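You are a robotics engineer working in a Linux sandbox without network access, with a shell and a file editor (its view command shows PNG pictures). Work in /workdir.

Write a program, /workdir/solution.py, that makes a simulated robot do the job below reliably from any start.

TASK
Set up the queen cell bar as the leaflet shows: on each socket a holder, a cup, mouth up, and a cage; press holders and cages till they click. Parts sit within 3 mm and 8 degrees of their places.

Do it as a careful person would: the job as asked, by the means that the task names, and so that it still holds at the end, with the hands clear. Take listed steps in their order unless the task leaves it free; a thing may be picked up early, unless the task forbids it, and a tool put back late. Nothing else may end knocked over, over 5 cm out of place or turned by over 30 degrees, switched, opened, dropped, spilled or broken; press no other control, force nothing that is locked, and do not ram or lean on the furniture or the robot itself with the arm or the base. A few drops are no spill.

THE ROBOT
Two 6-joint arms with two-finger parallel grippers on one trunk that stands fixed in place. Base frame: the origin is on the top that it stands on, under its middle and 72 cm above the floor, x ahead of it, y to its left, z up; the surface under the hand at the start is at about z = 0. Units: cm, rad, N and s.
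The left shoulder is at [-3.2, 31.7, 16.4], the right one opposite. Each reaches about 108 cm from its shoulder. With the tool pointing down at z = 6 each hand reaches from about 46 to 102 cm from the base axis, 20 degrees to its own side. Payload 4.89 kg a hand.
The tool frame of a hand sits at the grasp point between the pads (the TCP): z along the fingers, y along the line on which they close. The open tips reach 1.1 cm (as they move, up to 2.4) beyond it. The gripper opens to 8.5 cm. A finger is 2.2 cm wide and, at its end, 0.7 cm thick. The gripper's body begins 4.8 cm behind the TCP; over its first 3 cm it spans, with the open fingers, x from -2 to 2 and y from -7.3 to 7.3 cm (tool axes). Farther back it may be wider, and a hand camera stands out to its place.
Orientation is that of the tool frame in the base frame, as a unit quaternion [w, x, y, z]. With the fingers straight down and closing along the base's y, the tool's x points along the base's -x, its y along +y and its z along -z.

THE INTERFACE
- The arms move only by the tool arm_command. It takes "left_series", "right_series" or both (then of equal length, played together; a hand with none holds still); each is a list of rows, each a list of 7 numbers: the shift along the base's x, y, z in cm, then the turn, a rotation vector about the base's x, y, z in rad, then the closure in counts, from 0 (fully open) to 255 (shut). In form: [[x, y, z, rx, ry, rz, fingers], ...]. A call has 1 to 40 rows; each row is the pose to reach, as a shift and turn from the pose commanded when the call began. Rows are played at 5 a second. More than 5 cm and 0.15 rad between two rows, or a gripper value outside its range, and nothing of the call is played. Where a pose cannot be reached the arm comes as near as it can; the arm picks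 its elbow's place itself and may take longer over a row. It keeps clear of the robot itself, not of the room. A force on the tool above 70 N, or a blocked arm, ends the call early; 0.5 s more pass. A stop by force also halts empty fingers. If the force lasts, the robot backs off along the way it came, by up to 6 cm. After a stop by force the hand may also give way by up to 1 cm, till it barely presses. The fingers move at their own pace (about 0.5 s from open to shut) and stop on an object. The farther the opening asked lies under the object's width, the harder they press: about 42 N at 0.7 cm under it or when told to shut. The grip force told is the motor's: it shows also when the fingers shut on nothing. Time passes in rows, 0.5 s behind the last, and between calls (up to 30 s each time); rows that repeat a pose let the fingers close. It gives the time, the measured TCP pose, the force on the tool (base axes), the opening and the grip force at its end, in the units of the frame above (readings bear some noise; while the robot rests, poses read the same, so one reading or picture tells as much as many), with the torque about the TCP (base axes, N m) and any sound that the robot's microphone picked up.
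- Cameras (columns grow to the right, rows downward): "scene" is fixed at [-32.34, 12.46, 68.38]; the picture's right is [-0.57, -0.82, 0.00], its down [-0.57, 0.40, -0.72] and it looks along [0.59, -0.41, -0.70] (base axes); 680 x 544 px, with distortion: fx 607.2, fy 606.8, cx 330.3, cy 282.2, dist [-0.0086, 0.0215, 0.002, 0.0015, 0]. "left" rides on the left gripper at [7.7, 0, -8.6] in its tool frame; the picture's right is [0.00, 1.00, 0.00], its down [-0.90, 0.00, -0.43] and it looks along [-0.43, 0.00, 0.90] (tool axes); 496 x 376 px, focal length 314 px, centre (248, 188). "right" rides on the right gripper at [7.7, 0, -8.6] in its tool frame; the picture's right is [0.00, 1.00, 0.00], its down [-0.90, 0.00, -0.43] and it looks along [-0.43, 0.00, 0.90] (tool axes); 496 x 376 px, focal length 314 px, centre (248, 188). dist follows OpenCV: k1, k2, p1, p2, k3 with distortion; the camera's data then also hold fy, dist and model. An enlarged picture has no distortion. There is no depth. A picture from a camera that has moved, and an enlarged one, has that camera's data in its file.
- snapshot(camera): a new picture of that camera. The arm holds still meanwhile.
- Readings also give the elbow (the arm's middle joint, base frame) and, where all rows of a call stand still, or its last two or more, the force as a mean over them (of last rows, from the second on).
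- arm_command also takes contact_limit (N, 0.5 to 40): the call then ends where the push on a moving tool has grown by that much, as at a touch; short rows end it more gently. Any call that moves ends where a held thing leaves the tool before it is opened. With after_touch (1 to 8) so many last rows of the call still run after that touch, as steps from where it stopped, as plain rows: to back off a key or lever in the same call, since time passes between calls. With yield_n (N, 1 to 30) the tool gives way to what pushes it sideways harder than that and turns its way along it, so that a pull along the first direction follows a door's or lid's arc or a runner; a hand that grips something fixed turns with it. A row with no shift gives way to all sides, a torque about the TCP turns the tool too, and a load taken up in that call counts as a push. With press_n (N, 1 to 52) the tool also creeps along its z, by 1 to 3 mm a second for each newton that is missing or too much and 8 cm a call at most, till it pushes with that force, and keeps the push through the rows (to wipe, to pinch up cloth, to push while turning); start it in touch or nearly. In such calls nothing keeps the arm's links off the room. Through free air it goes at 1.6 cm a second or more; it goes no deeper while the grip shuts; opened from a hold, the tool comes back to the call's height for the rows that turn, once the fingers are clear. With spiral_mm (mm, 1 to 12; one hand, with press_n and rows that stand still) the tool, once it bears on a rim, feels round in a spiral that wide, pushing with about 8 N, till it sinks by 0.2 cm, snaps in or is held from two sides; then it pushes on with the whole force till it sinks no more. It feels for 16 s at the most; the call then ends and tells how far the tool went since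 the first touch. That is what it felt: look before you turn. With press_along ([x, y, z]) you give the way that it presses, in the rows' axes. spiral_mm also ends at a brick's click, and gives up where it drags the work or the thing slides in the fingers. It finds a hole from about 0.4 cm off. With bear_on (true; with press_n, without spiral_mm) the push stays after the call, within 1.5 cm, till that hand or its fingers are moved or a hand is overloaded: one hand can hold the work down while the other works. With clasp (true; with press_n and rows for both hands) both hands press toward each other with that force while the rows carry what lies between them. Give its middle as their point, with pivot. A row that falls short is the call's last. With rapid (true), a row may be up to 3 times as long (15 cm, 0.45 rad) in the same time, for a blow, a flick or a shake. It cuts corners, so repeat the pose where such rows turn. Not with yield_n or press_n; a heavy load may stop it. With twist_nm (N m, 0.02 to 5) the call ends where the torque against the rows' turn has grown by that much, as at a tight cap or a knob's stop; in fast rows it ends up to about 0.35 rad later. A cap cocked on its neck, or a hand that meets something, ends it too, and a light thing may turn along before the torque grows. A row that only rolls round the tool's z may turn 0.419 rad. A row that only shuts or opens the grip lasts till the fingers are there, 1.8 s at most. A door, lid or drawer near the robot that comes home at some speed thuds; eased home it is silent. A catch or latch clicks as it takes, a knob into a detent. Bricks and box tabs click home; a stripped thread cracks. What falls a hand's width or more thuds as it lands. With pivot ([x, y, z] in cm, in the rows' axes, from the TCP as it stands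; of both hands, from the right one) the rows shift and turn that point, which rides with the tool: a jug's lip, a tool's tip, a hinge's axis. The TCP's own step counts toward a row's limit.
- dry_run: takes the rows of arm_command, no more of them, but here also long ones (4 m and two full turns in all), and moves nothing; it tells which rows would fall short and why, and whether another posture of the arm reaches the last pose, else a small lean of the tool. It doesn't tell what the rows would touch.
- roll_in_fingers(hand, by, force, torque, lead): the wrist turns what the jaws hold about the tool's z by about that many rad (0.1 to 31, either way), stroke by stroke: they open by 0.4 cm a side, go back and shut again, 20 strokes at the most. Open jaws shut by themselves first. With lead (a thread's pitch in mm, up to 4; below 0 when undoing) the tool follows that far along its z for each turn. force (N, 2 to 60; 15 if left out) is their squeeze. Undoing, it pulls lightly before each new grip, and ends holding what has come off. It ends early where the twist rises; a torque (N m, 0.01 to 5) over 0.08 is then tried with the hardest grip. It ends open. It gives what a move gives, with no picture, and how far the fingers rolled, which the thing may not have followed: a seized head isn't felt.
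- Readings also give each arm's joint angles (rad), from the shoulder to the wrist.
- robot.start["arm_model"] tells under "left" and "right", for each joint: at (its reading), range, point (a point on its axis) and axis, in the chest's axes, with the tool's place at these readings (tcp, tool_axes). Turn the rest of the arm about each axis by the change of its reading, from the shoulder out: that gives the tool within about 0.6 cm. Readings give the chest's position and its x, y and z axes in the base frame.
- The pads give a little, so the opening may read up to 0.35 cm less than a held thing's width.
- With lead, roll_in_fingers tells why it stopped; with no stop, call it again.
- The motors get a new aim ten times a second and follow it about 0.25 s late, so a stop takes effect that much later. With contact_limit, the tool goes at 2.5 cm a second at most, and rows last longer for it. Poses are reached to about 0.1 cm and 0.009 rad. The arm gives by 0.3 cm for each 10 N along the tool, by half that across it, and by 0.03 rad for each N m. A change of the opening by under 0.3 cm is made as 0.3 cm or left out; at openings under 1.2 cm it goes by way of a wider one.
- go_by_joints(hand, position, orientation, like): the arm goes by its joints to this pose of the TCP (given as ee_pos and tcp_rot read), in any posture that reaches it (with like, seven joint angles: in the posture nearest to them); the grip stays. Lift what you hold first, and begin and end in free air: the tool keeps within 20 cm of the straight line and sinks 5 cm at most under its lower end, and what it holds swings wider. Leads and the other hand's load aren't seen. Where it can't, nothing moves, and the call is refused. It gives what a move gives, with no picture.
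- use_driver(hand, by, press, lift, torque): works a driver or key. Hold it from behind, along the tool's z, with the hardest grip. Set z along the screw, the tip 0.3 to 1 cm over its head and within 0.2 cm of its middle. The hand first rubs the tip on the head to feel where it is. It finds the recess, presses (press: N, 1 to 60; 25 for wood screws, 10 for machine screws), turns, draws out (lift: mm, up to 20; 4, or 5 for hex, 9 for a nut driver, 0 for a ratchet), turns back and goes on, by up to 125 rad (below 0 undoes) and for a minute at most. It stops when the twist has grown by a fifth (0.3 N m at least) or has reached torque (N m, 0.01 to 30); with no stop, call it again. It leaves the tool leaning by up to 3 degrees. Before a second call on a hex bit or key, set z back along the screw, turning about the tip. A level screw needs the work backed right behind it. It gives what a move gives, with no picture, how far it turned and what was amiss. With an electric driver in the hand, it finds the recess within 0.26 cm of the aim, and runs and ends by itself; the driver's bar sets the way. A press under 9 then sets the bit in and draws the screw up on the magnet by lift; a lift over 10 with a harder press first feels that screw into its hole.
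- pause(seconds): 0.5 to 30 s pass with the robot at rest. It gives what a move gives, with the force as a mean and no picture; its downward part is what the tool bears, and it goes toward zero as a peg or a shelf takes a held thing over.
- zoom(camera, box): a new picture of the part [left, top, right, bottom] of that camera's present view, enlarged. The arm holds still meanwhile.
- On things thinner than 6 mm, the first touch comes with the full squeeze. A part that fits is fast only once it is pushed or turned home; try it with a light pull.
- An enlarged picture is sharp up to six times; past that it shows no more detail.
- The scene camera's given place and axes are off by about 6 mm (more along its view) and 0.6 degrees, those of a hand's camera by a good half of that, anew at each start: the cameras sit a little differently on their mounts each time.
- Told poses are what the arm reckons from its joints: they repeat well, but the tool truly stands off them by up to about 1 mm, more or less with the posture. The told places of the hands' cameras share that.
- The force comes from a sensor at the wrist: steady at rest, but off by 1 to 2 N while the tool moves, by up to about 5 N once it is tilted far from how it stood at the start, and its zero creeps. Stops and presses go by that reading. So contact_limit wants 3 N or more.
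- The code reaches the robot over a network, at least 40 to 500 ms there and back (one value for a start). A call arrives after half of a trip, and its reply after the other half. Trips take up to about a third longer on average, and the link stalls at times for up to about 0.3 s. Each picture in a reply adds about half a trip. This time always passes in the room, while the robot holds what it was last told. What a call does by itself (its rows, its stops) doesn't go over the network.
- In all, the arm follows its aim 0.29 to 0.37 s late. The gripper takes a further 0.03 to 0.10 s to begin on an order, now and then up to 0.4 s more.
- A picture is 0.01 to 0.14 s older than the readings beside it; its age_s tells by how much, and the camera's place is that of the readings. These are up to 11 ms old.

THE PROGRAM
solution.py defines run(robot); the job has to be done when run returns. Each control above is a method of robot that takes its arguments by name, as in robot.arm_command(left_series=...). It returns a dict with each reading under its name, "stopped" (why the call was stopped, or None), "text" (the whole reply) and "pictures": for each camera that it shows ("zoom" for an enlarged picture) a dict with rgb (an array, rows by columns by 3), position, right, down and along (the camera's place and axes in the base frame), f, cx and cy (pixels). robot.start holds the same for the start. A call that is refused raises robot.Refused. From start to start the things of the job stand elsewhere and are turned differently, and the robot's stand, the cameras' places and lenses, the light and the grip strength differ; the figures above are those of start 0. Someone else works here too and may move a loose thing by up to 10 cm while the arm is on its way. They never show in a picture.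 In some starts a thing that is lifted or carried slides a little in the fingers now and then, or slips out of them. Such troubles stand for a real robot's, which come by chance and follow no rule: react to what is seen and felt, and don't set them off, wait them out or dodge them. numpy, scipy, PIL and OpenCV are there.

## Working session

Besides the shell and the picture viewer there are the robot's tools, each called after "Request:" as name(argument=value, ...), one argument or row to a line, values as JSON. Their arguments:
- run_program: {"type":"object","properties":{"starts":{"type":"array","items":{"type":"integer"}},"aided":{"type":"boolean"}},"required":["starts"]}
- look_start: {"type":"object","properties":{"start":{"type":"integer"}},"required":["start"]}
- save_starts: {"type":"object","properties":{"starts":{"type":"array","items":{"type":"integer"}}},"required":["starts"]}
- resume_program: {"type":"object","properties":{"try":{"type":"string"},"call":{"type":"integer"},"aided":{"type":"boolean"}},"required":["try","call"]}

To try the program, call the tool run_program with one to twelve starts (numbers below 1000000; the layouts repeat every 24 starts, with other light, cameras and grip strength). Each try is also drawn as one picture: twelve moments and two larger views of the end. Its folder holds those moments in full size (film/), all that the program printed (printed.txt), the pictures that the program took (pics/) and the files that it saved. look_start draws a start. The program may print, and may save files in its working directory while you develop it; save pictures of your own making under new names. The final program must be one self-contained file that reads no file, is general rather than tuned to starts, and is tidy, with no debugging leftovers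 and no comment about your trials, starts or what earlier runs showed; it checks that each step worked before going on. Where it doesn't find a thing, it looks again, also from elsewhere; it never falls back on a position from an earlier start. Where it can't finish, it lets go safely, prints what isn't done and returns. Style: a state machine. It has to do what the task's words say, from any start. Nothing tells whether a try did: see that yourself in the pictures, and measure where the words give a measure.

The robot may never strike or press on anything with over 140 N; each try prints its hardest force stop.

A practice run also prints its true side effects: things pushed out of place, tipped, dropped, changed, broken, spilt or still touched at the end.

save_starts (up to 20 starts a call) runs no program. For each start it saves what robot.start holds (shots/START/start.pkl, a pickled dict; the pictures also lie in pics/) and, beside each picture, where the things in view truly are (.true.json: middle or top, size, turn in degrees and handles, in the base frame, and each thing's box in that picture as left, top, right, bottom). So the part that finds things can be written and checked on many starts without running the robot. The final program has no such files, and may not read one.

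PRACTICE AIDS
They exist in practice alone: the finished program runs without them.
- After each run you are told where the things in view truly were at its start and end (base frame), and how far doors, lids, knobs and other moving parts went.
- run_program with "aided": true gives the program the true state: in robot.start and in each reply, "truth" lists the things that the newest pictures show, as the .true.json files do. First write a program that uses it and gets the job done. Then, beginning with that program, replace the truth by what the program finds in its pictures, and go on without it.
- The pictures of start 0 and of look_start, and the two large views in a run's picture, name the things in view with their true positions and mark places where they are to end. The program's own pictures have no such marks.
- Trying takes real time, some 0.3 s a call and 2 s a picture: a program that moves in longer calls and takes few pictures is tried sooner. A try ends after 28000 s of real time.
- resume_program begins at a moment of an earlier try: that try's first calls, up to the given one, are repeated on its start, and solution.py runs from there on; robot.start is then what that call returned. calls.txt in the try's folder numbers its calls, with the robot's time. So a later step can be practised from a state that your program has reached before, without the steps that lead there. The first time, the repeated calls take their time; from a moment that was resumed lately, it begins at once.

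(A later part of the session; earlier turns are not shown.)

```bash
cd /workdir && python3 sm.py 013 | cut -c1-1100
```

```text
013_start0 S41 H H H HRS c [c#190l(15,-24)p!] [c#197l(37,-17)paiairv] c [c#237l(15,-23)S] cRS?? G G G GRSF ++++ real 779 cpu 86 t567 #365
013_start1 S114 H H H HRS [c#251r(37,1)p!S10?] c c c [c#320r(38,0)paiaiDL?S10?S10?S10?S10?] cRS????S8? G G<CRASH Traceback (most recent call last):><TypeError: 'module' object is not callable. Did you mean: 'copy.copy(.>  real 928 cpu 137 t690 #487
013_start3 S28 H H H HRS c c c cRS??? G [G#255r(50,-47)S7?] G G<CRASH Traceback (most recent call last):><TypeError: 'module' object is not callable. Did you mean: 'copy.copy(.>  real 622 cpu 63 t462 #311
013_start4 S41 H H H HRS c c c cRS?S12??S9?S17?S7??? G G<CRASH Traceback (most recent call last):><TypeError: 'module' object is not callable. Did you mean: 'copy.copy(.>  real 737 cpu 87 t528 #353
013_start5 S24 H H H HRS c c c cRS???? G G G GRSF ++++ real 759 cpu 69 t595 #333
013_start6 S26 H H [H#92r(34,30)<APPROACH was interrupted: there is no clear way>!] [H#92r(25,33)<APPROACH was interrupted: there is no clear way>!] [H#92r(34,30)<APPROACH was interrupted: there is no clear way>!] [H#92r(25,33)<APPROACH was interrupted: there is no clear way>!] [H#92r(34,30)<APPROACH was interrupted: there is no clear way>!] [H#92r(25,33)<APPROACH was interrupted: there is no clear way>!] [H#92r(34,30)<APPROACH was interrupted: there is no clear way>!] [H#92r(25,33)<APPROACH was interrupted: there is no clear way>!] [H#92r(34,30)<APPROACH was interrupted: there is no clear way>!] [H#92r(25,33)<APPROACH was interrupted: there is no clear way>!] [H#92r(34,30)<APPROACH was interrupted: there is no clear way>!] [H#92r(25,33)<APPROACH was interrupted: there is no clear way>!S<A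 view was given up: there is no clear way>71S<A view was given up: there is no clear way><A view was given up: there is no clear way>72S<A view was given up: there is no clear way><A view was given up: there is no clear way>79] c [c#329l(43,13)pairvhv??S<A view was given up: there is no clear way><A
013_start7 S19 [H#31l(42,20)S5] [H#40l(18,15)S4] H [H#75l(10,-2)S3] H H HRS [c#173l(38,8)paiaiDL] [c#196l(35,29)paiaiDL] c c [c#249l(41,12)paiaiDL] [c#272l(41,24)paiaiDL] [c#295l(41,18)paiaiDL] [c#318l(41,6)paiaiDL] [c#341l(41,6)S?] [c#347l(43,2)paiaiDL?S5?S5?S99] cS96S74???? G G GF +++- real 1482 cpu 205 t1426 #746
013_start8 S29 [H#40l(35,-15)S3] [H#47l(1,-26)S4] H H H HRS c [c#212l(7,-10)paDL] c c [c#259l(31,-10)S?] cRS??? G G<CRASH Traceback (most recent call last):><TypeError: 'module' object is not callable. Did you mean: 'copy.copy(.>  real 798 cpu 99 t595 #337
013_start9 S24 [H#35l(39,-22)S6] [H#44l(12,8)S3] H H H [H#139l(39,-22)S7] HRS c c c cRS???? G G<CRASH Traceback (most recent call last):><TypeError: 'module' object is not callable. Did you mean: 'copy.copy(.>  real 709 cpu 84 t510 #305
013_start14 S17 [H#28l(22,-26)paDL] [H#45l(21,-5)S] H H [H#110l(7,-4)paDL] H HRS c c c cRS???? G G G<CRASH Traceback (most recent call last):><TypeError: 'module' object is not callable. Did you mean: 'copy.copy(.>  real 816 cpu 90 t601 #347
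013_start20 S<A view was given up: there is no clear way><A view was given up: there is no clear way><A view was given up: there is no clear way><A view was given up: there is no clear way><A view was given up: there is no clear way><A view was given up: there is no clear way><A view was given up: there is no clear way><A view was given up: there is no clear way><A view was given up: there is no clear way>83 H [H#123r(18,10)<APPROACH was interrupted: there is no clear way>!] [H#123r(10,29)<APPROACH was interrupted: there is no clear way>!] [H#123r(18,10)<APPROACH was interrupted: there is no clear way>!] [H#123r(10,29)<APPROACH was interrupted: there is no clear way>!] [H#123r(18,10)<APPROACH was interrupted: there is no clear way>!] [H#123r(10,29)<APPROACH was interrupted: there is no clear way>!] [H#123r(18,10)<APPROACH was interrupted: there is no clear way>!] [H#123r(10,29)<APPROACH was interrupted: there is no clear way>!] [H#123r(18,10)<APPROACH was interrupted: there is no clear way>!] [H#123r(10,29)<APPROACH was interrupted: there is no clear way>!] [H#123r(18,10)<APPROACH wa
013_start23 S25 [H#36l(32,-16)pa<ALIGN was interrupted: stopped in row 8 (left hand): the held thing le>!rvS4] H H H HRS c c c cRS???? G G<CRASH Traceback (most recent call last):><TypeError: 'module' object is not callable. Did you mean: 'copy.copy(.>  real 654 cpu 75 t466 #304
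```

```bash
cd /workdir && ls && cat mk.sh && cat dbg.py && cat src/00_head.py src/10_room.py
```

```text
__pycache__
dbg.py
dev.py
ed.py
ex
lay.py
mk.sh
mont.py
pics
runs
seg.sh
shots
sm.py
solution.py
src
start0
v
view.py
#!/bin/sh
cd /workdir; if [ "$1" = final ]; then cat src/*.py > solution.py; else cat src/*.py dbg.py $@ > solution.py; fi; python3 -m py_compile solution.py; date


# ---- development hooks
import pickle,time,traceback,copy,builtins
np.set_printoptions(precision=2,suppress=True,linewidth=200)
_out=open('out.txt','w');_clock=[0,0,0];_fits=[];_pics={};_state=['']
def say(*a): builtins.print(*a,file=_out,flush=True)
print=say
def _pid(p):
    if not hasattr(p,'n'): return -1
    _pics[p.n]=(p.data,p.pose,p.screens,p.bench_colour);return p.n
_oi=Picture.__init__
def _init(s,data,*a,**k): _oi(s,data,*a,**k);s.data=data
Picture.__init__=_init
_os=Hand.shoot
def _shoot(s,*a,**k):
    p=_os(s,*a,**k);_clock[1]+=1;p.n=_clock[1];_pid(p);return p
Hand.shoot=_shoot
_or=Hand.read
def _read(s,r):
    _or(s,r);_clock[0]=r['clock']
    s.extra={k[:14]:(str(v)[:150] if 'as much as' not in str(v) else 'touch') for k,v in r.items() if not k.startswith(('left_','right_','chest','stopped in','arm_model')) and k not in('text','truth','pictures','clock') and 'allow a turn' not in k and v is not None}
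Hand.read=_read
_op=Hand.play
def _play(s,moves,opening=None,**k):
    p0=s.pose;r=_op(s,moves,opening,**k);_clock[1]+=1
    say(f'    #{_clock[1]} {s.name[0]} n{len(moves)} at{s.pose[:3,3]} err{(difference(s.pose,p0)-moves[-1])[:3]} F{s.force} w{s.width}/{s.squeeze:.0f}',f'low{place(s.pose,s.held.along(0.))}' if s.held else '',s.extra or '');return r
Hand.play=_play
def _wrap(name,show):
    f=globals()[name]
    def g(p,*a,**k):
        _clock[2]+=1;a0=copy.deepcopy(a);r=f(p,*a,**k);_clock[2]-=1
        if not _clock[2]:
            fz=lambda x:('part',x.kind.name,x.centre,x.axis,x.known) if isinstance(x,Part) else ('kind',x.name) if isinstance(x,Kind) else x
            _fits.append((name,_state[0],_pid(p),[fz(x) for x in a0],[fz(x) for x in (r if isinstance(r,tuple) else (r,))]));say(f'    p{p.n} {name}',show(a0,r))
        return r
    globals()[name]=g
_sp=lambda a,r:f'{r[0].kind.name} {r[0].centre} {r[0].axis} found {r[1]:.2f}'+(f' d{r[0].centre-a[0].centre} {np.degrees(norm(np.cross(r[0].axis,a[0].axis))):.1f}deg' if isinstance(a[0],Part) else '')
for _n in('fit_part','fit_resting','find_part'): _wrap(_n,_sp)
_wrap('with_ends_told',lambda a,r:f'{r.axis} {r.known}')
_mb=Job.measure_bar
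def _mbar(s,p,sl):
    b=s.room.bar;r=_mb(s,p,sl);_fits.append(('bar',_state[0],_pid(p),[b,sl],[s.room.bar]));say(f'    p{p.n} bar {r} {s.room.bar[:2,3]} {np.degrees(bearing(s.room.bar[:3,0])):.2f}');return r
Job.measure_bar=_mbar
def _ws(n):
    f=getattr(Job,n)
    def g(s):
        _state[0]=n;gr=s.grip
        say(f'{n.upper()} t={_clock[0]:.0f} #{_clock[1]} {s.room.mounted} loose {len(s.room.loose)}',f'{gr.arm.name} {gr.part.kind.name}{gr.part.centre} {gr.part.axis} tilt {np.degrees(lean_of(gr.pose[2,:3])):.0f} cost {gr.cost:.1f} sock {gr.socket} fails {gr.part.failures}' if n=='approach' else '')
        return f(s)
    setattr(Job,n,g)
for _s in State:
    if _s is not State.DONE: _ws(_s.name.lower())
_run=run
_truth={};_TN={'holder':'cup holder','cup':'cell cup','cage':'cell cage'};CAP=750
def _true(kind,c):
    T=[t for t in _truth.get('last',[]) if t['name']==_TN[kind.name]]
    return min(T,key=lambda t:norm(t['centre']-c)) if T else None
def _tell(tag,part):
    t=_true(part.kind,part.centre)
    if t: say(f'  TRUE {tag} {part.kind.name} d{t["centre"]-part.centre} tilt {t["tilt"]} yaw {t["yaw"]}')
    return t
_mh=Job.measure_held
def _mheld(s,p):
    g=s.hand.held.moved(s.hand.pose);t=_tell('held',g);_fits.append(('held',_state[0],p.n,[('part',g.kind.name,g.centre,g.axis,True),s.hand.pose,t],[]));return _mh(s,p)
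Job.measure_held=_mheld
_ms=Job.measure_seated
def _mseat(s,i,k):
    r=_ms(s,i,k);t=_tell(f'seated{i}',s.room.seated(i,k));_fits.append(('seat',_state[0],_clock[1],[t],[]));return r
Job.measure_seated=_mseat
class _Stop(BaseException): pass
class _Robot:
    def __init__(s,r): s.r=r;s.start=r.start;s.Refused=r.Refused
    def __getattr__(s,n):
        def f(**k):
            if _clock[1]>CAP: raise _Stop()
            r=getattr(s.r,n)(**k)
            if 'truth' in r: _truth['last']=r['truth']
            return r
        return f
def run(robot):
    t0=time.time();robot=_Robot(robot)
    try: _run(robot)
    except _Stop: say('CAPPED')
    except Exception: say('CRASH',traceback.format_exc())
    say('real',round(time.time()-t0),'cpu',round(time.process_time()))
    pickle.dump((_pics,_fits),open('dbg.pkl','wb'))
"""Sets up a queen cell bar: a holder on every socket, then the cups, then the cages.

The hand cameras find the things by their colours and measure them by fitting
their outlines. A model of the arms and the bench picks a hand, a grip and a
clear way for each part. A state machine (class Job) runs and checks the steps.
Lengths are in cm, angles in rad, forces in N; a pose is a 4 x 4 matrix.
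"""
from copy import copy
from dataclasses import dataclass, replace
from enum import Enum, auto

import cv2
import numpy as np
from scipy.optimize import least_squares
from scipy.spatial.transform import Rotation

UP = np.array([0.0, 0.0, 1.0])


# ------------------------------------------------------------------ the things

@dataclass(frozen=True)
class Kind:
    """A kind of part: a tube whose axis points up once it is mounted."""
    name: str
    radius: float
    length: float
    bore: float     # radius of its mouth
    seat: float     # height of its lower end when it is home
    entry: float    # ... when it comes level with what is on the socket
    caught: float   # ... when that guides it
    bare: float     # length of its lower end that the fingers have to leave free
    squeeze: float  # how far under its width the fingers are told to close
    press: float    # hardest push that the grip passes on; zero if it doesn't click


HOLDER = Kind("holder", radius=0.9, length=2.0, bore=0.63, seat=3.7, entry=4.5, caught=4.7,
              bare=0.55, squeeze=0.8, press=10.0)
CUP = Kind("cup", radius=0.6, length=1.6, bore=0.475, seat=5.0, entry=5.7, caught=5.4,
           bare=0.7, squeeze=0.3, press=0.0)
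CAGE = Kind("cage", radius=1.35, length=6.6, bore=1.1, seat=2.9, entry=6.6, caught=5.56,
            bare=2.2, squeeze=0.8, press=36.0)
STEPS = (HOLDER, CUP, CAGE)
MOST_FAILURES = 6  # with one part, before it is left

SOCKETS = (-9.0, -3.0, 3.0, 9.0)  # along the bar, from its middle
BAR_HALF_WIDTH, BAR_TOP = 1.4, 2.6
PLATE_HALF_LENGTH, PLATE_TOP, PEG_TOP = 1.59, 2.88, 4.5
CRADLE = (17.6, 4.0, 1.2)  # half length, half width, height
BAR_BLOCKS = (  # middle along the bar, half length, half width, height
    (0.0, *CRADLE), (0.0, 17.0, 1.4, 2.9),
    (-12.8, 1.9, 2.5, 3.0), (12.8, 1.9, 2.5, 3.0),
    (-14.4, 0.5, 1.4, 7.2), (14.4, 0.5, 1.4, 7.2))
BENCH = (-56.0, -33.0), (56.0, 44.0)  # the bench that the cradle is screwed to, in the bar's frame
WALL_BEHIND_BAR = 50.0
LEAFLET_HALF_WIDTH, LEAFLET_DEPTH, LEAFLET_HEIGHT = 21.0, 19.3, 26.5
LEAFLET_SLOPE = np.radians(62)


@dataclass(eq=False)
class Part:
    """A part: its middle and its axis, which points to the end that goes on top."""
    kind: Kind
    centre: np.ndarray
    axis: np.ndarray
    known: bool = False  # whether it has been seen which end is which
    looks: int = 0       # how often that has been tried
    failures: float = 0

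    def along(self, height):
        """The point of the axis that lies so far from the lower end."""
        return self.centre + np.multiply.outer(height - self.kind.length / 2, self.axis)

    def ring(self, height, radius, angles, toward=(0.48, 0.6, 0.64)):
        """Points around the axis; the angles count from the side that faces the given way."""
        side = unit(np.cross(self.axis, toward))
        return self.along(height) + radius * swing(np.cross(side, self.axis), side, angles)

    def hull(self, margin=0.0):
        angles = np.linspace(0, 2 * np.pi, 16, endpoint=False)
        return np.vstack([self.ring(height, self.kind.radius + margin, angles)
                          for height in (-margin, self.kind.length + margin)])

    def moved(self, pose):
        return replace(self, centre=place(pose, self.centre), axis=pose[:3, :3] @ self.axis)

    def span(self, jaws=(0.0, 1.0, 0.0)):
        """Its width between jaws that close along this line."""
        return self.kind.length if abs(self.axis @ jaws) > 0.7 else 2 * self.kind.radius

    @property
    def lying(self):
        return abs(self.axis[2]) < 0.7


# -------------------------------------------------------------------- geometry

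def norm(vectors):
    return np.sqrt(dot(vectors, vectors))


def dot(a, b):
    return np.einsum("...i,...i->...", a, b)


def unit(vectors):
    return vectors / np.maximum(norm(vectors), 1e-9)[..., None]


def level(yaw):
    """The level unit vector with this bearing."""
    return np.stack([np.cos(yaw), np.sin(yaw), np.zeros_like(yaw)], -1)


def bearing(vector):
    return np.arctan2(vector[..., 1], vector[..., 0])


def swing(first, second, angle):
    """The vector that has turned by this angle from the first toward the second."""
    angle = np.asarray(angle)[..., None]
    return np.cos(angle) * first + np.sin(angle) * second


def make_pose(axes, position):
    shape = np.broadcast_shapes(np.shape(axes)[:-2], np.shape(position)[:-1])
    pose = np.tile(np.eye(4), shape + (1, 1))
    pose[..., :3, :3], pose[..., :3, 3] = axes, position
    return pose


def flat_pose(x, y, yaw):
    return make_pose(Rotation.from_rotvec(yaw * UP).as_matrix(), [x, y, 0.0])


def small_pose(shift_and_turn):
    return make_pose(Rotation.from_rotvec(shift_and_turn[3:]).as_matrix(), shift_and_turn[:3])


def shifted(pose, shift):
    return make_pose(pose[..., :3, :3], pose[..., :3, 3] + shift)


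def place(pose, points):
    """Points that are given in the frame of a pose, in the frame around it."""
    return np.asarray(points) @ pose[:3, :3].T + pose[:3, 3]


def local(pose, points):
    return (points - pose[:3, 3]) @ pose[:3, :3]


def difference(poses, origin):
    """Shifts and rotation vectors that lead from the origin to the poses."""
    turn = Rotation.from_matrix(poses[..., :3, :3] @ origin[:3, :3].T).as_rotvec()
    return np.concatenate([poses[..., :3, 3] - origin[:3, 3], turn], -1)


def tool_axes(yaw, tilt):
    """A tool whose jaws close level. Its camera is on the side of the bearing
    yaw, and the fingers swing from straight down toward that side by tilt."""
    side = level(np.asarray(yaw, float))
    x, z = swing(side, UP, tilt), swing(-UP, side, tilt)
    return np.stack([x, np.cross(z, x), z], -1)


def grid(*values):
    """Every combination of the values, one in each row."""
    return np.stack(np.meshgrid(*values, indexing="ij"), -1).reshape(-1, len(values)).astype(float)


# ------------------------------------------------------- the arms and the room

UPPER_ARM, FOREARM, SIDE_OFFSET, WRIST_LINK, WRIST_TO_TCP = 42.5, 39.2, 13.4, 10.0, 24.2
PAD_HALF_WIDTH, PAD_TIP, PAD_LENGTH = 1.1, 2.42, 3.75
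FULL_OPENING = 8.52
TRAVEL_FLOOR = 3.0  # on their way the hands stay above whatever lies about
LEVERS = np.array([70.0, 70.0, 50.0, 28.0, 26.0, 10.0])  # cm that a rad of each joint moves the hand


class Arm:
    """Kinematics of an arm, for the posture with the elbow up and the wrist ahead."""

    def __init__(self, name, start):
        model = start["arm_model"][name]
        self.name, self.side = name, 1.0 if name == "left" else -1.0
        self.base = np.add(model["point"][0], start["chest position"])
        self.limits = np.delete(model["range"], 2, 0) + [0.08, -0.08]
        self.limits[2, 0] = 0.35
        self.limits[4] = 0.35, np.pi - 0.35
        self.joints = np.delete(start[name + "_joint angles"], 2)
        self.shunned = np.zeros((0, 6))  # postures in which something has failed

    def shun(self, pose):
        self.shunned = np.vstack([self.shunned, np.nan_to_num(self.solve(pose))])[-12:]

    def from_shunned(self, joints):
        return norm((joints[..., None, :] - self.shunned) * LEVERS)

    def skeleton(self, joints):
        """Inward direction, elbow, forearm's end, wrist direction and tool pose."""
        turn, lift, bend, pitch, lean, roll = np.moveaxis(joints, -1, 0)
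        ahead = level(-self.side * turn)
        inward = self.side * np.cross(ahead, UP)
        elbow = self.base + UPPER_ARM * swing(UP, ahead, lift)
        end = elbow + FOREARM * swing(UP, ahead, lift + bend)
        link = swing(ahead, -UP, lift + bend - pitch)
        z = swing(inward, swing(-UP, -ahead, lift + bend - pitch), lean)
        x = swing(-link, self.side * np.cross(z, link), roll)
        tcp = end + SIDE_OFFSET * inward + WRIST_LINK * link + WRIST_TO_TCP * z
        return inward, elbow, end, link, make_pose(np.stack([x, np.cross(z, x), z], -1), tcp)

    def forward(self, joints):
        return self.skeleton(joints)[-1]

    def solve(self, poses):
        """Joint angles for tool poses; NaN where a pose is out of reach."""
        x, z = poses[..., :3, 0], poses[..., :3, 2]
        wrist = poses[..., :3, 3] - WRIST_TO_TCP * z - self.base
        with np.errstate(invalid="ignore"):
            heading = bearing(wrist) + self.side * np.arcsin(SIDE_OFFSET / norm(wrist[..., :2]))
            ahead = level(heading)
            lean = np.arccos(self.side * dot(z, np.cross(ahead, UP)))
            droop = np.arctan2(-dot(z, ahead), -z[..., 2])
            link = swing(ahead, -UP, droop)
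            end = wrist - WRIST_LINK * link
            out, high = dot(end, ahead), end[..., 2]
            bend = np.arccos((out ** 2 + high ** 2 - UPPER_ARM ** 2 - FOREARM ** 2)
                             / (2 * UPPER_ARM * FOREARM))
        lift = np.arctan2(out, high) - np.arctan2(FOREARM * np.sin(bend),
                                                  UPPER_ARM + FOREARM * np.cos(bend))
        roll = np.arctan2(self.side * dot(x, np.cross(z, link)), -dot(x, link))
        joints = np.stack([-self.side * heading, lift, bend, lift + bend - droop, lean, roll], -1)
        allowed = ((joints > self.limits[:, 0]) & (joints < self.limits[:, 1])).all(-1)
        return np.where(allowed[..., None], joints, np.nan)

    def limbs(self, joints):
        """Capsules (end, end, radius): shoulder, upper arm, elbow, forearm, three wrist joints."""
        inward, elbow, end, link, tool = self.skeleton(joints)
        side, wrist = SIDE_OFFSET * inward, end + SIDE_OFFSET * inward + WRIST_LINK * link
        return [(self.base + 0 * inward, self.base + 16 * inward, 6.6),
                (self.base + side, elbow + side, 5.2),
                (elbow - inward, elbow + 16 * inward, 6.8),
                (elbow, end, 4.6),
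                (end - 3 * inward, end + side, 4.6),
                (end + side - 3.5 * link, wrist, 4.6),
                (wrist - 3.5 * tool[..., :3, 2], wrist + 9 * tool[..., :3, 2], 4.4)]


def pad_tip(opening):
    """How far the pads reach beyond the TCP."""
    return PAD_TIP - 0.1 * (opening / 2 - 0.6) ** 2


def hand_balls(opening):
    """Balls (x, y, z, radius in the tool frame) that fill the gripper and its camera."""
    half, tip = opening / 2, pad_tip(opening)
    finger = [(x, half + 0.35, tip - back, 0.35)
              for x in (-0.75, 0.0, 0.75) for back in (0.35, 1.1, 1.9, 2.8)]
    finger += [(0.0, half + 0.75, tip - back, 0.65) for back in (1.15, 2.1, 3.1)]
    finger += [(x, y, z, 0.9) for x in (-0.7, 0.7) for y, z in (
        (half + 0.9, tip - 4.3), (half + 2.4, tip - 5.0), (half / 2 + 4.3, tip - 7.2),
        (6.1, tip - 9.4))]
    finger += [(0.0, half / 2 + 0.8, -4.6, 1.9), (0.0, 2.2, -7.6, 2.2), (0.0, 2.8, -10.8, 1.3),
               (2.4, 1.4, -10.8, 1.3), (-4.3, 0.9, -9.3, 1.5), (-4.3, 0.9, -11.0, 1.5)]
    middle = [(0.0, 0.0, -12.6, 4.0), (5.5, 0.0, -11.3, 1.2), (8.3, 0.0, -9.85, 2.2)]
    return np.vstack([finger, np.multiply(finger, (1, -1, 1, 1)), middle])


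def part_balls(part):
    inset = min(part.kind.radius, part.kind.length / 2)
    centres = part.along(np.linspace(inset, part.kind.length - inset, 4))
    return np.column_stack([centres, np.full(4, 1.2 * part.kind.radius)])


def to_capsule(points, start, end, radius):
    start = np.asarray(start)[..., None, :]
    span = np.asarray(end)[..., None, :] - start
    share = np.clip(dot(points - start, span) / dot(span, span), 0, 1)
    return norm(points - start - share[..., None] * span) - radius


def to_corner(*excesses):
    """Distance to a body, from how far a point is beyond each of its square-set faces."""
    excess = np.stack(np.broadcast_arrays(*excesses), -1)
    return norm(np.maximum(excess, 0)) + np.minimum(excess.max(-1), 0)


def to_column(points, foot, radius, height):
    return to_corner(norm(points[..., :2] - foot[:2]) - radius, points[..., 2] - height)


def to_part(points, part):
    offset = points - part.centre
    height = offset @ part.axis
    return to_corner(norm(offset - height[..., None] * part.axis) - part.kind.radius,
                     abs(height) - part.kind.length / 2)


def overlap(part, other):
    return to_part(part.centre, other) < 0.3


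def stopovers(arm, ends):
    """Yields postures that a way between two ends may lead through, the likeliest first."""
    chance, poses = np.random.default_rng(0), arm.forward(ends)
    yield ends[1]
    for rise in (4, 9, 16, 28):
        yield from arm.solve(shifted(poses, rise * UP))
    for spread in np.linspace(0.2, 0.9, 90):
        shift = chance.uniform(3, 16) * (UP + chance.normal(0, 0.7, 3))
        yield from arm.solve(shifted(poses, shift))
        between = ends[0] + chance.random(6) * (ends[1] - ends[0]) - (0, spread / 2, 0, 0, 0, 0)
        yield np.clip(between + chance.normal(0, spread, 6), *arm.limits.T)


class Room:
    """What is known of the bench, and how much room it leaves the arms."""

    def __init__(self, arms):
        self.arms = arms
        self.bar = None      # pose: x along the bar, y toward the wall
        self.leaflet = None  # pose: the middle of its lower edge, y toward its back
        self.bulky = []      # (foot, radius, height) of other things on the bench
        self.loose = []
        self.mounted = [0] * len(SOCKETS)  # how many parts each socket has
        self.unfinished = set()            # sockets with one more part, which isn't home

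    def socket(self, index, height=0.0):
        return place(self.bar, [SOCKETS[index], 0.0, height])

    def around_socket(self, index):
        return place(self.bar, grid(SOCKETS[index] + np.array([-4.8, 4.8]), (-1.8, 1.8), [BAR_TOP]))

    def sockets_for(self, kind):
        return [index for index, count in enumerate(self.mounted)
                if count == STEPS.index(kind) and index not in self.unfinished]

    def seated(self, index, kind):
        return Part(kind, self.socket(index, kind.seat + kind.length / 2), UP, known=True)

    def mounted_parts(self):
        return [self.seated(index, kind) for index, count in enumerate(self.mounted)
                for kind in STEPS[:count + (index in self.unfinished)]]

    def missing(self, kind):
        """How many parts of this kind are neither mounted nor known to lie about."""
        return len(SOCKETS) - sum(part.kind is kind and part.failures < MOST_FAILURES
                                  for part in self.loose + self.mounted_parts())

    def on_bench(self, points):
        spots = local(self.bar, points)[..., :2]
        return ((spots > BENCH[0]) & (spots < BENCH[1])).all(-1)

    def bar_corners(self, margin):
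        return [place(self.bar, grid(*[(-half - margin, half + margin) for half in (length, width)],
                                     (0, height)) + (middle, 0, 0))
                for middle, length, width, height in BAR_BLOCKS + ((0.0, 10.0, 0.6, PEG_TOP),)]

    def floors(self, point):
        """The heights at which a part near this point may rest."""
        along, across, _ = abs(local(self.bar, point))
        return [0.0] + [height for length, width, height in (CRADLE, (14.0, BAR_HALF_WIDTH, BAR_TOP))
                        if along < length + 0.5 and across < width + 0.5]

    def other(self, arm):
        return next(each for each in self.arms if each is not arm)

    def to_furniture(self, points):
        """Room between points and the large fixed things, less a margin for each."""
        x, y, z = np.moveaxis(points, -1, 0)
        gaps = [to_column(points, np.zeros(2), 5.0, 4.5) - 1.1,
                to_column(points, np.zeros(2), 4.6, 9.0) - 0.6,
                to_corner(abs(x) - 7.6, abs(y) - 2.7, abs(z - 10.0) - 1.2) - 0.7,
                to_corner(np.hypot(x + 7.0, y) - 3.7, abs(z - 10.5) - 1.7) - 0.7,
                to_capsule(points, (-0.8, 0.0, 11.0), (-19.0, 0.0, 102.0), 2.0) - 1.0]
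        for arm in self.arms:
            gaps += [to_column(points, arm.base, 8.3, 6.8) - 2.0,
                     to_column(points, arm.base, 6.3, 23.0) - 1.9]
        if self.leaflet is not None:
            across, back, _ = np.moveaxis(local(self.leaflet, points), -1, 0)
            face = z * np.cos(LEAFLET_SLOPE) - back * np.sin(LEAFLET_SLOPE)
            profile = np.maximum(np.maximum(face, back - LEAFLET_DEPTH), z - LEAFLET_HEIGHT)
            gaps.append(to_corner(abs(across) - LEAFLET_HALF_WIDTH, profile) - 1.2)
        if self.bar is not None:
            gaps.append(WALL_BEHIND_BAR - local(self.bar, points)[..., 1])
        gaps += [to_column(points, *thing) - 1.5 for thing in self.bulky]
        return np.min(gaps, 0)

    def to_work(self, points, skip=None):
        """Room between points and the bar and the parts; skip is a part or a socket's index."""
        gaps = [to_part(points, part) - 0.25 for part in self.loose if part is not skip]
        if self.bar is not None:
            x, y, z = np.moveaxis(local(self.bar, points), -1, 0)
            gaps += [to_corner(abs(x - middle) - length, abs(y) - width, z - height) - 0.25
                     for middle, length, width, height in BAR_BLOCKS]
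            for index, count in enumerate(self.mounted):
                count += index in self.unfinished
                if index != skip:
                    top = STEPS[count - 1].seat + STEPS[count - 1].length if count else PEG_TOP
                    radius = CAGE.radius if count == len(STEPS) else 1.1
                    gaps.append(to_column(points, self.socket(index), radius, top) - 0.25)
        return np.min(gaps, 0) if gaps else np.full(points.shape[:-1], np.inf)

    def clearance(self, arm, joints, opening, held=None, skip=None, floor=0.0):
        """Least room around an arm in each posture; below zero it may touch something."""
        joints = np.atleast_2d(joints)
        result = np.full(len(joints), -np.inf)
        reached = ~np.isnan(joints[:, 0])
        if not reached.any():
            return result
        tool, limbs = arm.forward(joints[reached]), arm.limbs(joints[reached])
        balls = hand_balls(opening)
        if held is not None:
            balls = np.vstack([balls, part_balls(held)])
        groups = [(balls[:, :3] @ tool[:, :3, :3].swapaxes(1, 2) + tool[:, None, :3, 3], balls[:, 3])]
        for (start, end, radius), count in zip(limbs[:0:-1], (4, 4, 4, 8, 4, 7)):
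            groups.append((np.linspace(end, start, count, axis=1), np.full(count, radius)))
        points = np.concatenate([group[0] for group in groups], 1)[:, :-2]
        radii = np.concatenate([group[1] for group in groups])[:-2]
        gaps = self.to_furniture(points)
        other = self.other(arm)
        other_limbs, other_tool = other.limbs(other.joints), other.forward(other.joints)
        other_limbs.append((place(other_tool, [0, 0, -4]), place(other_tool, [2, 0, -10]), 8.5))
        for limb in other_limbs:
            gaps = np.minimum(gaps, to_capsule(points, *limb) - 2.2)
        hand, wrist = len(balls), len(balls) + 8
        for limb, count in zip(limbs, (wrist, wrist, wrist, hand)):
            gaps[:, :count] = np.minimum(gaps[:, :count], to_capsule(points[:, :count], *limb) - 2.0)
        low = points[..., 2] - radii < 13.0
        gaps[low] = np.minimum(gaps[low], self.to_work(points[low], skip))
        to_floor = np.where(radii > 1.0, points[..., 2] - 0.5, np.inf)
        gaps = np.minimum(gaps, points[..., 2] - floor if floor else to_floor)
        result[reached] = (gaps - radii).min(1)
        return result

    def in_sight(self, eyes, targets, arm=None, joints=None):
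        """Whether nothing large is between eyes and targets, with the arm in these postures."""
        shares = np.linspace(0, 1, 17)[:, None] ** 1.4
        points = (1 - shares) * targets[..., None, :] + shares * eyes[..., None, :]
        gaps = self.to_furniture(points)
        for each in self.arms:
            for limb in each.limbs(joints if each is arm else each.joints)[:4]:
                gaps = np.minimum(gaps, to_capsule(points, *limb) - 0.5)
        return (gaps > 0).all(-1)

    def route(self, arm, goal, opening, held=None):
        """A clear way to the goal, as closely spaced joint angles, or None."""
        def room_at(joints):
            return self.clearance(arm, joints, opening, held, floor=TRAVEL_FLOOR)

        def stretch(start, end):
            return np.linspace(start, end, int(norm((end - start) * LEVERS) / 1.2) + 2)

        def is_clear(way):
            need = (room_at_ends - 0.25 + 0.08 * norm((way[:, None] - ends) * LEVERS)).min(1)
            return (arm.from_shunned(way) >= keep_off).all() and all(
                (room_at(way[::step]) >= np.minimum(need[::step], 1.5)).all() for step in (6, 1))

        def extended(tree, stop):
            nearest = sorted(tree, key=lambda path: norm((path[-1] - stop) * LEVERS))[:3]
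            return next((path + [stop] for path in sorted(nearest, key=len)
                         if is_clear(stretch(path[-1], stop))), None)

        ends = np.array([arm.joints, goal])
        room_at_ends = np.clip(room_at(ends), -2.0, 0.7)
        keep_off = np.minimum(arm.from_shunned(ends).min(0), 3.0) - 0.05
        trees = [[[end]] for end in ends]
        for stop in stopovers(arm, ends):
            if is_clear(stop[None]):
                paths = [extended(tree, stop) for tree in trees]
                if all(paths):
                    stops = paths[0] + paths[1][-2::-1]
                    return np.vstack([stretch(a, b) for a, b in zip(stops, stops[1:])])
                for tree, path in zip(trees, paths):
                    tree += [path] if path else []
        return None
```

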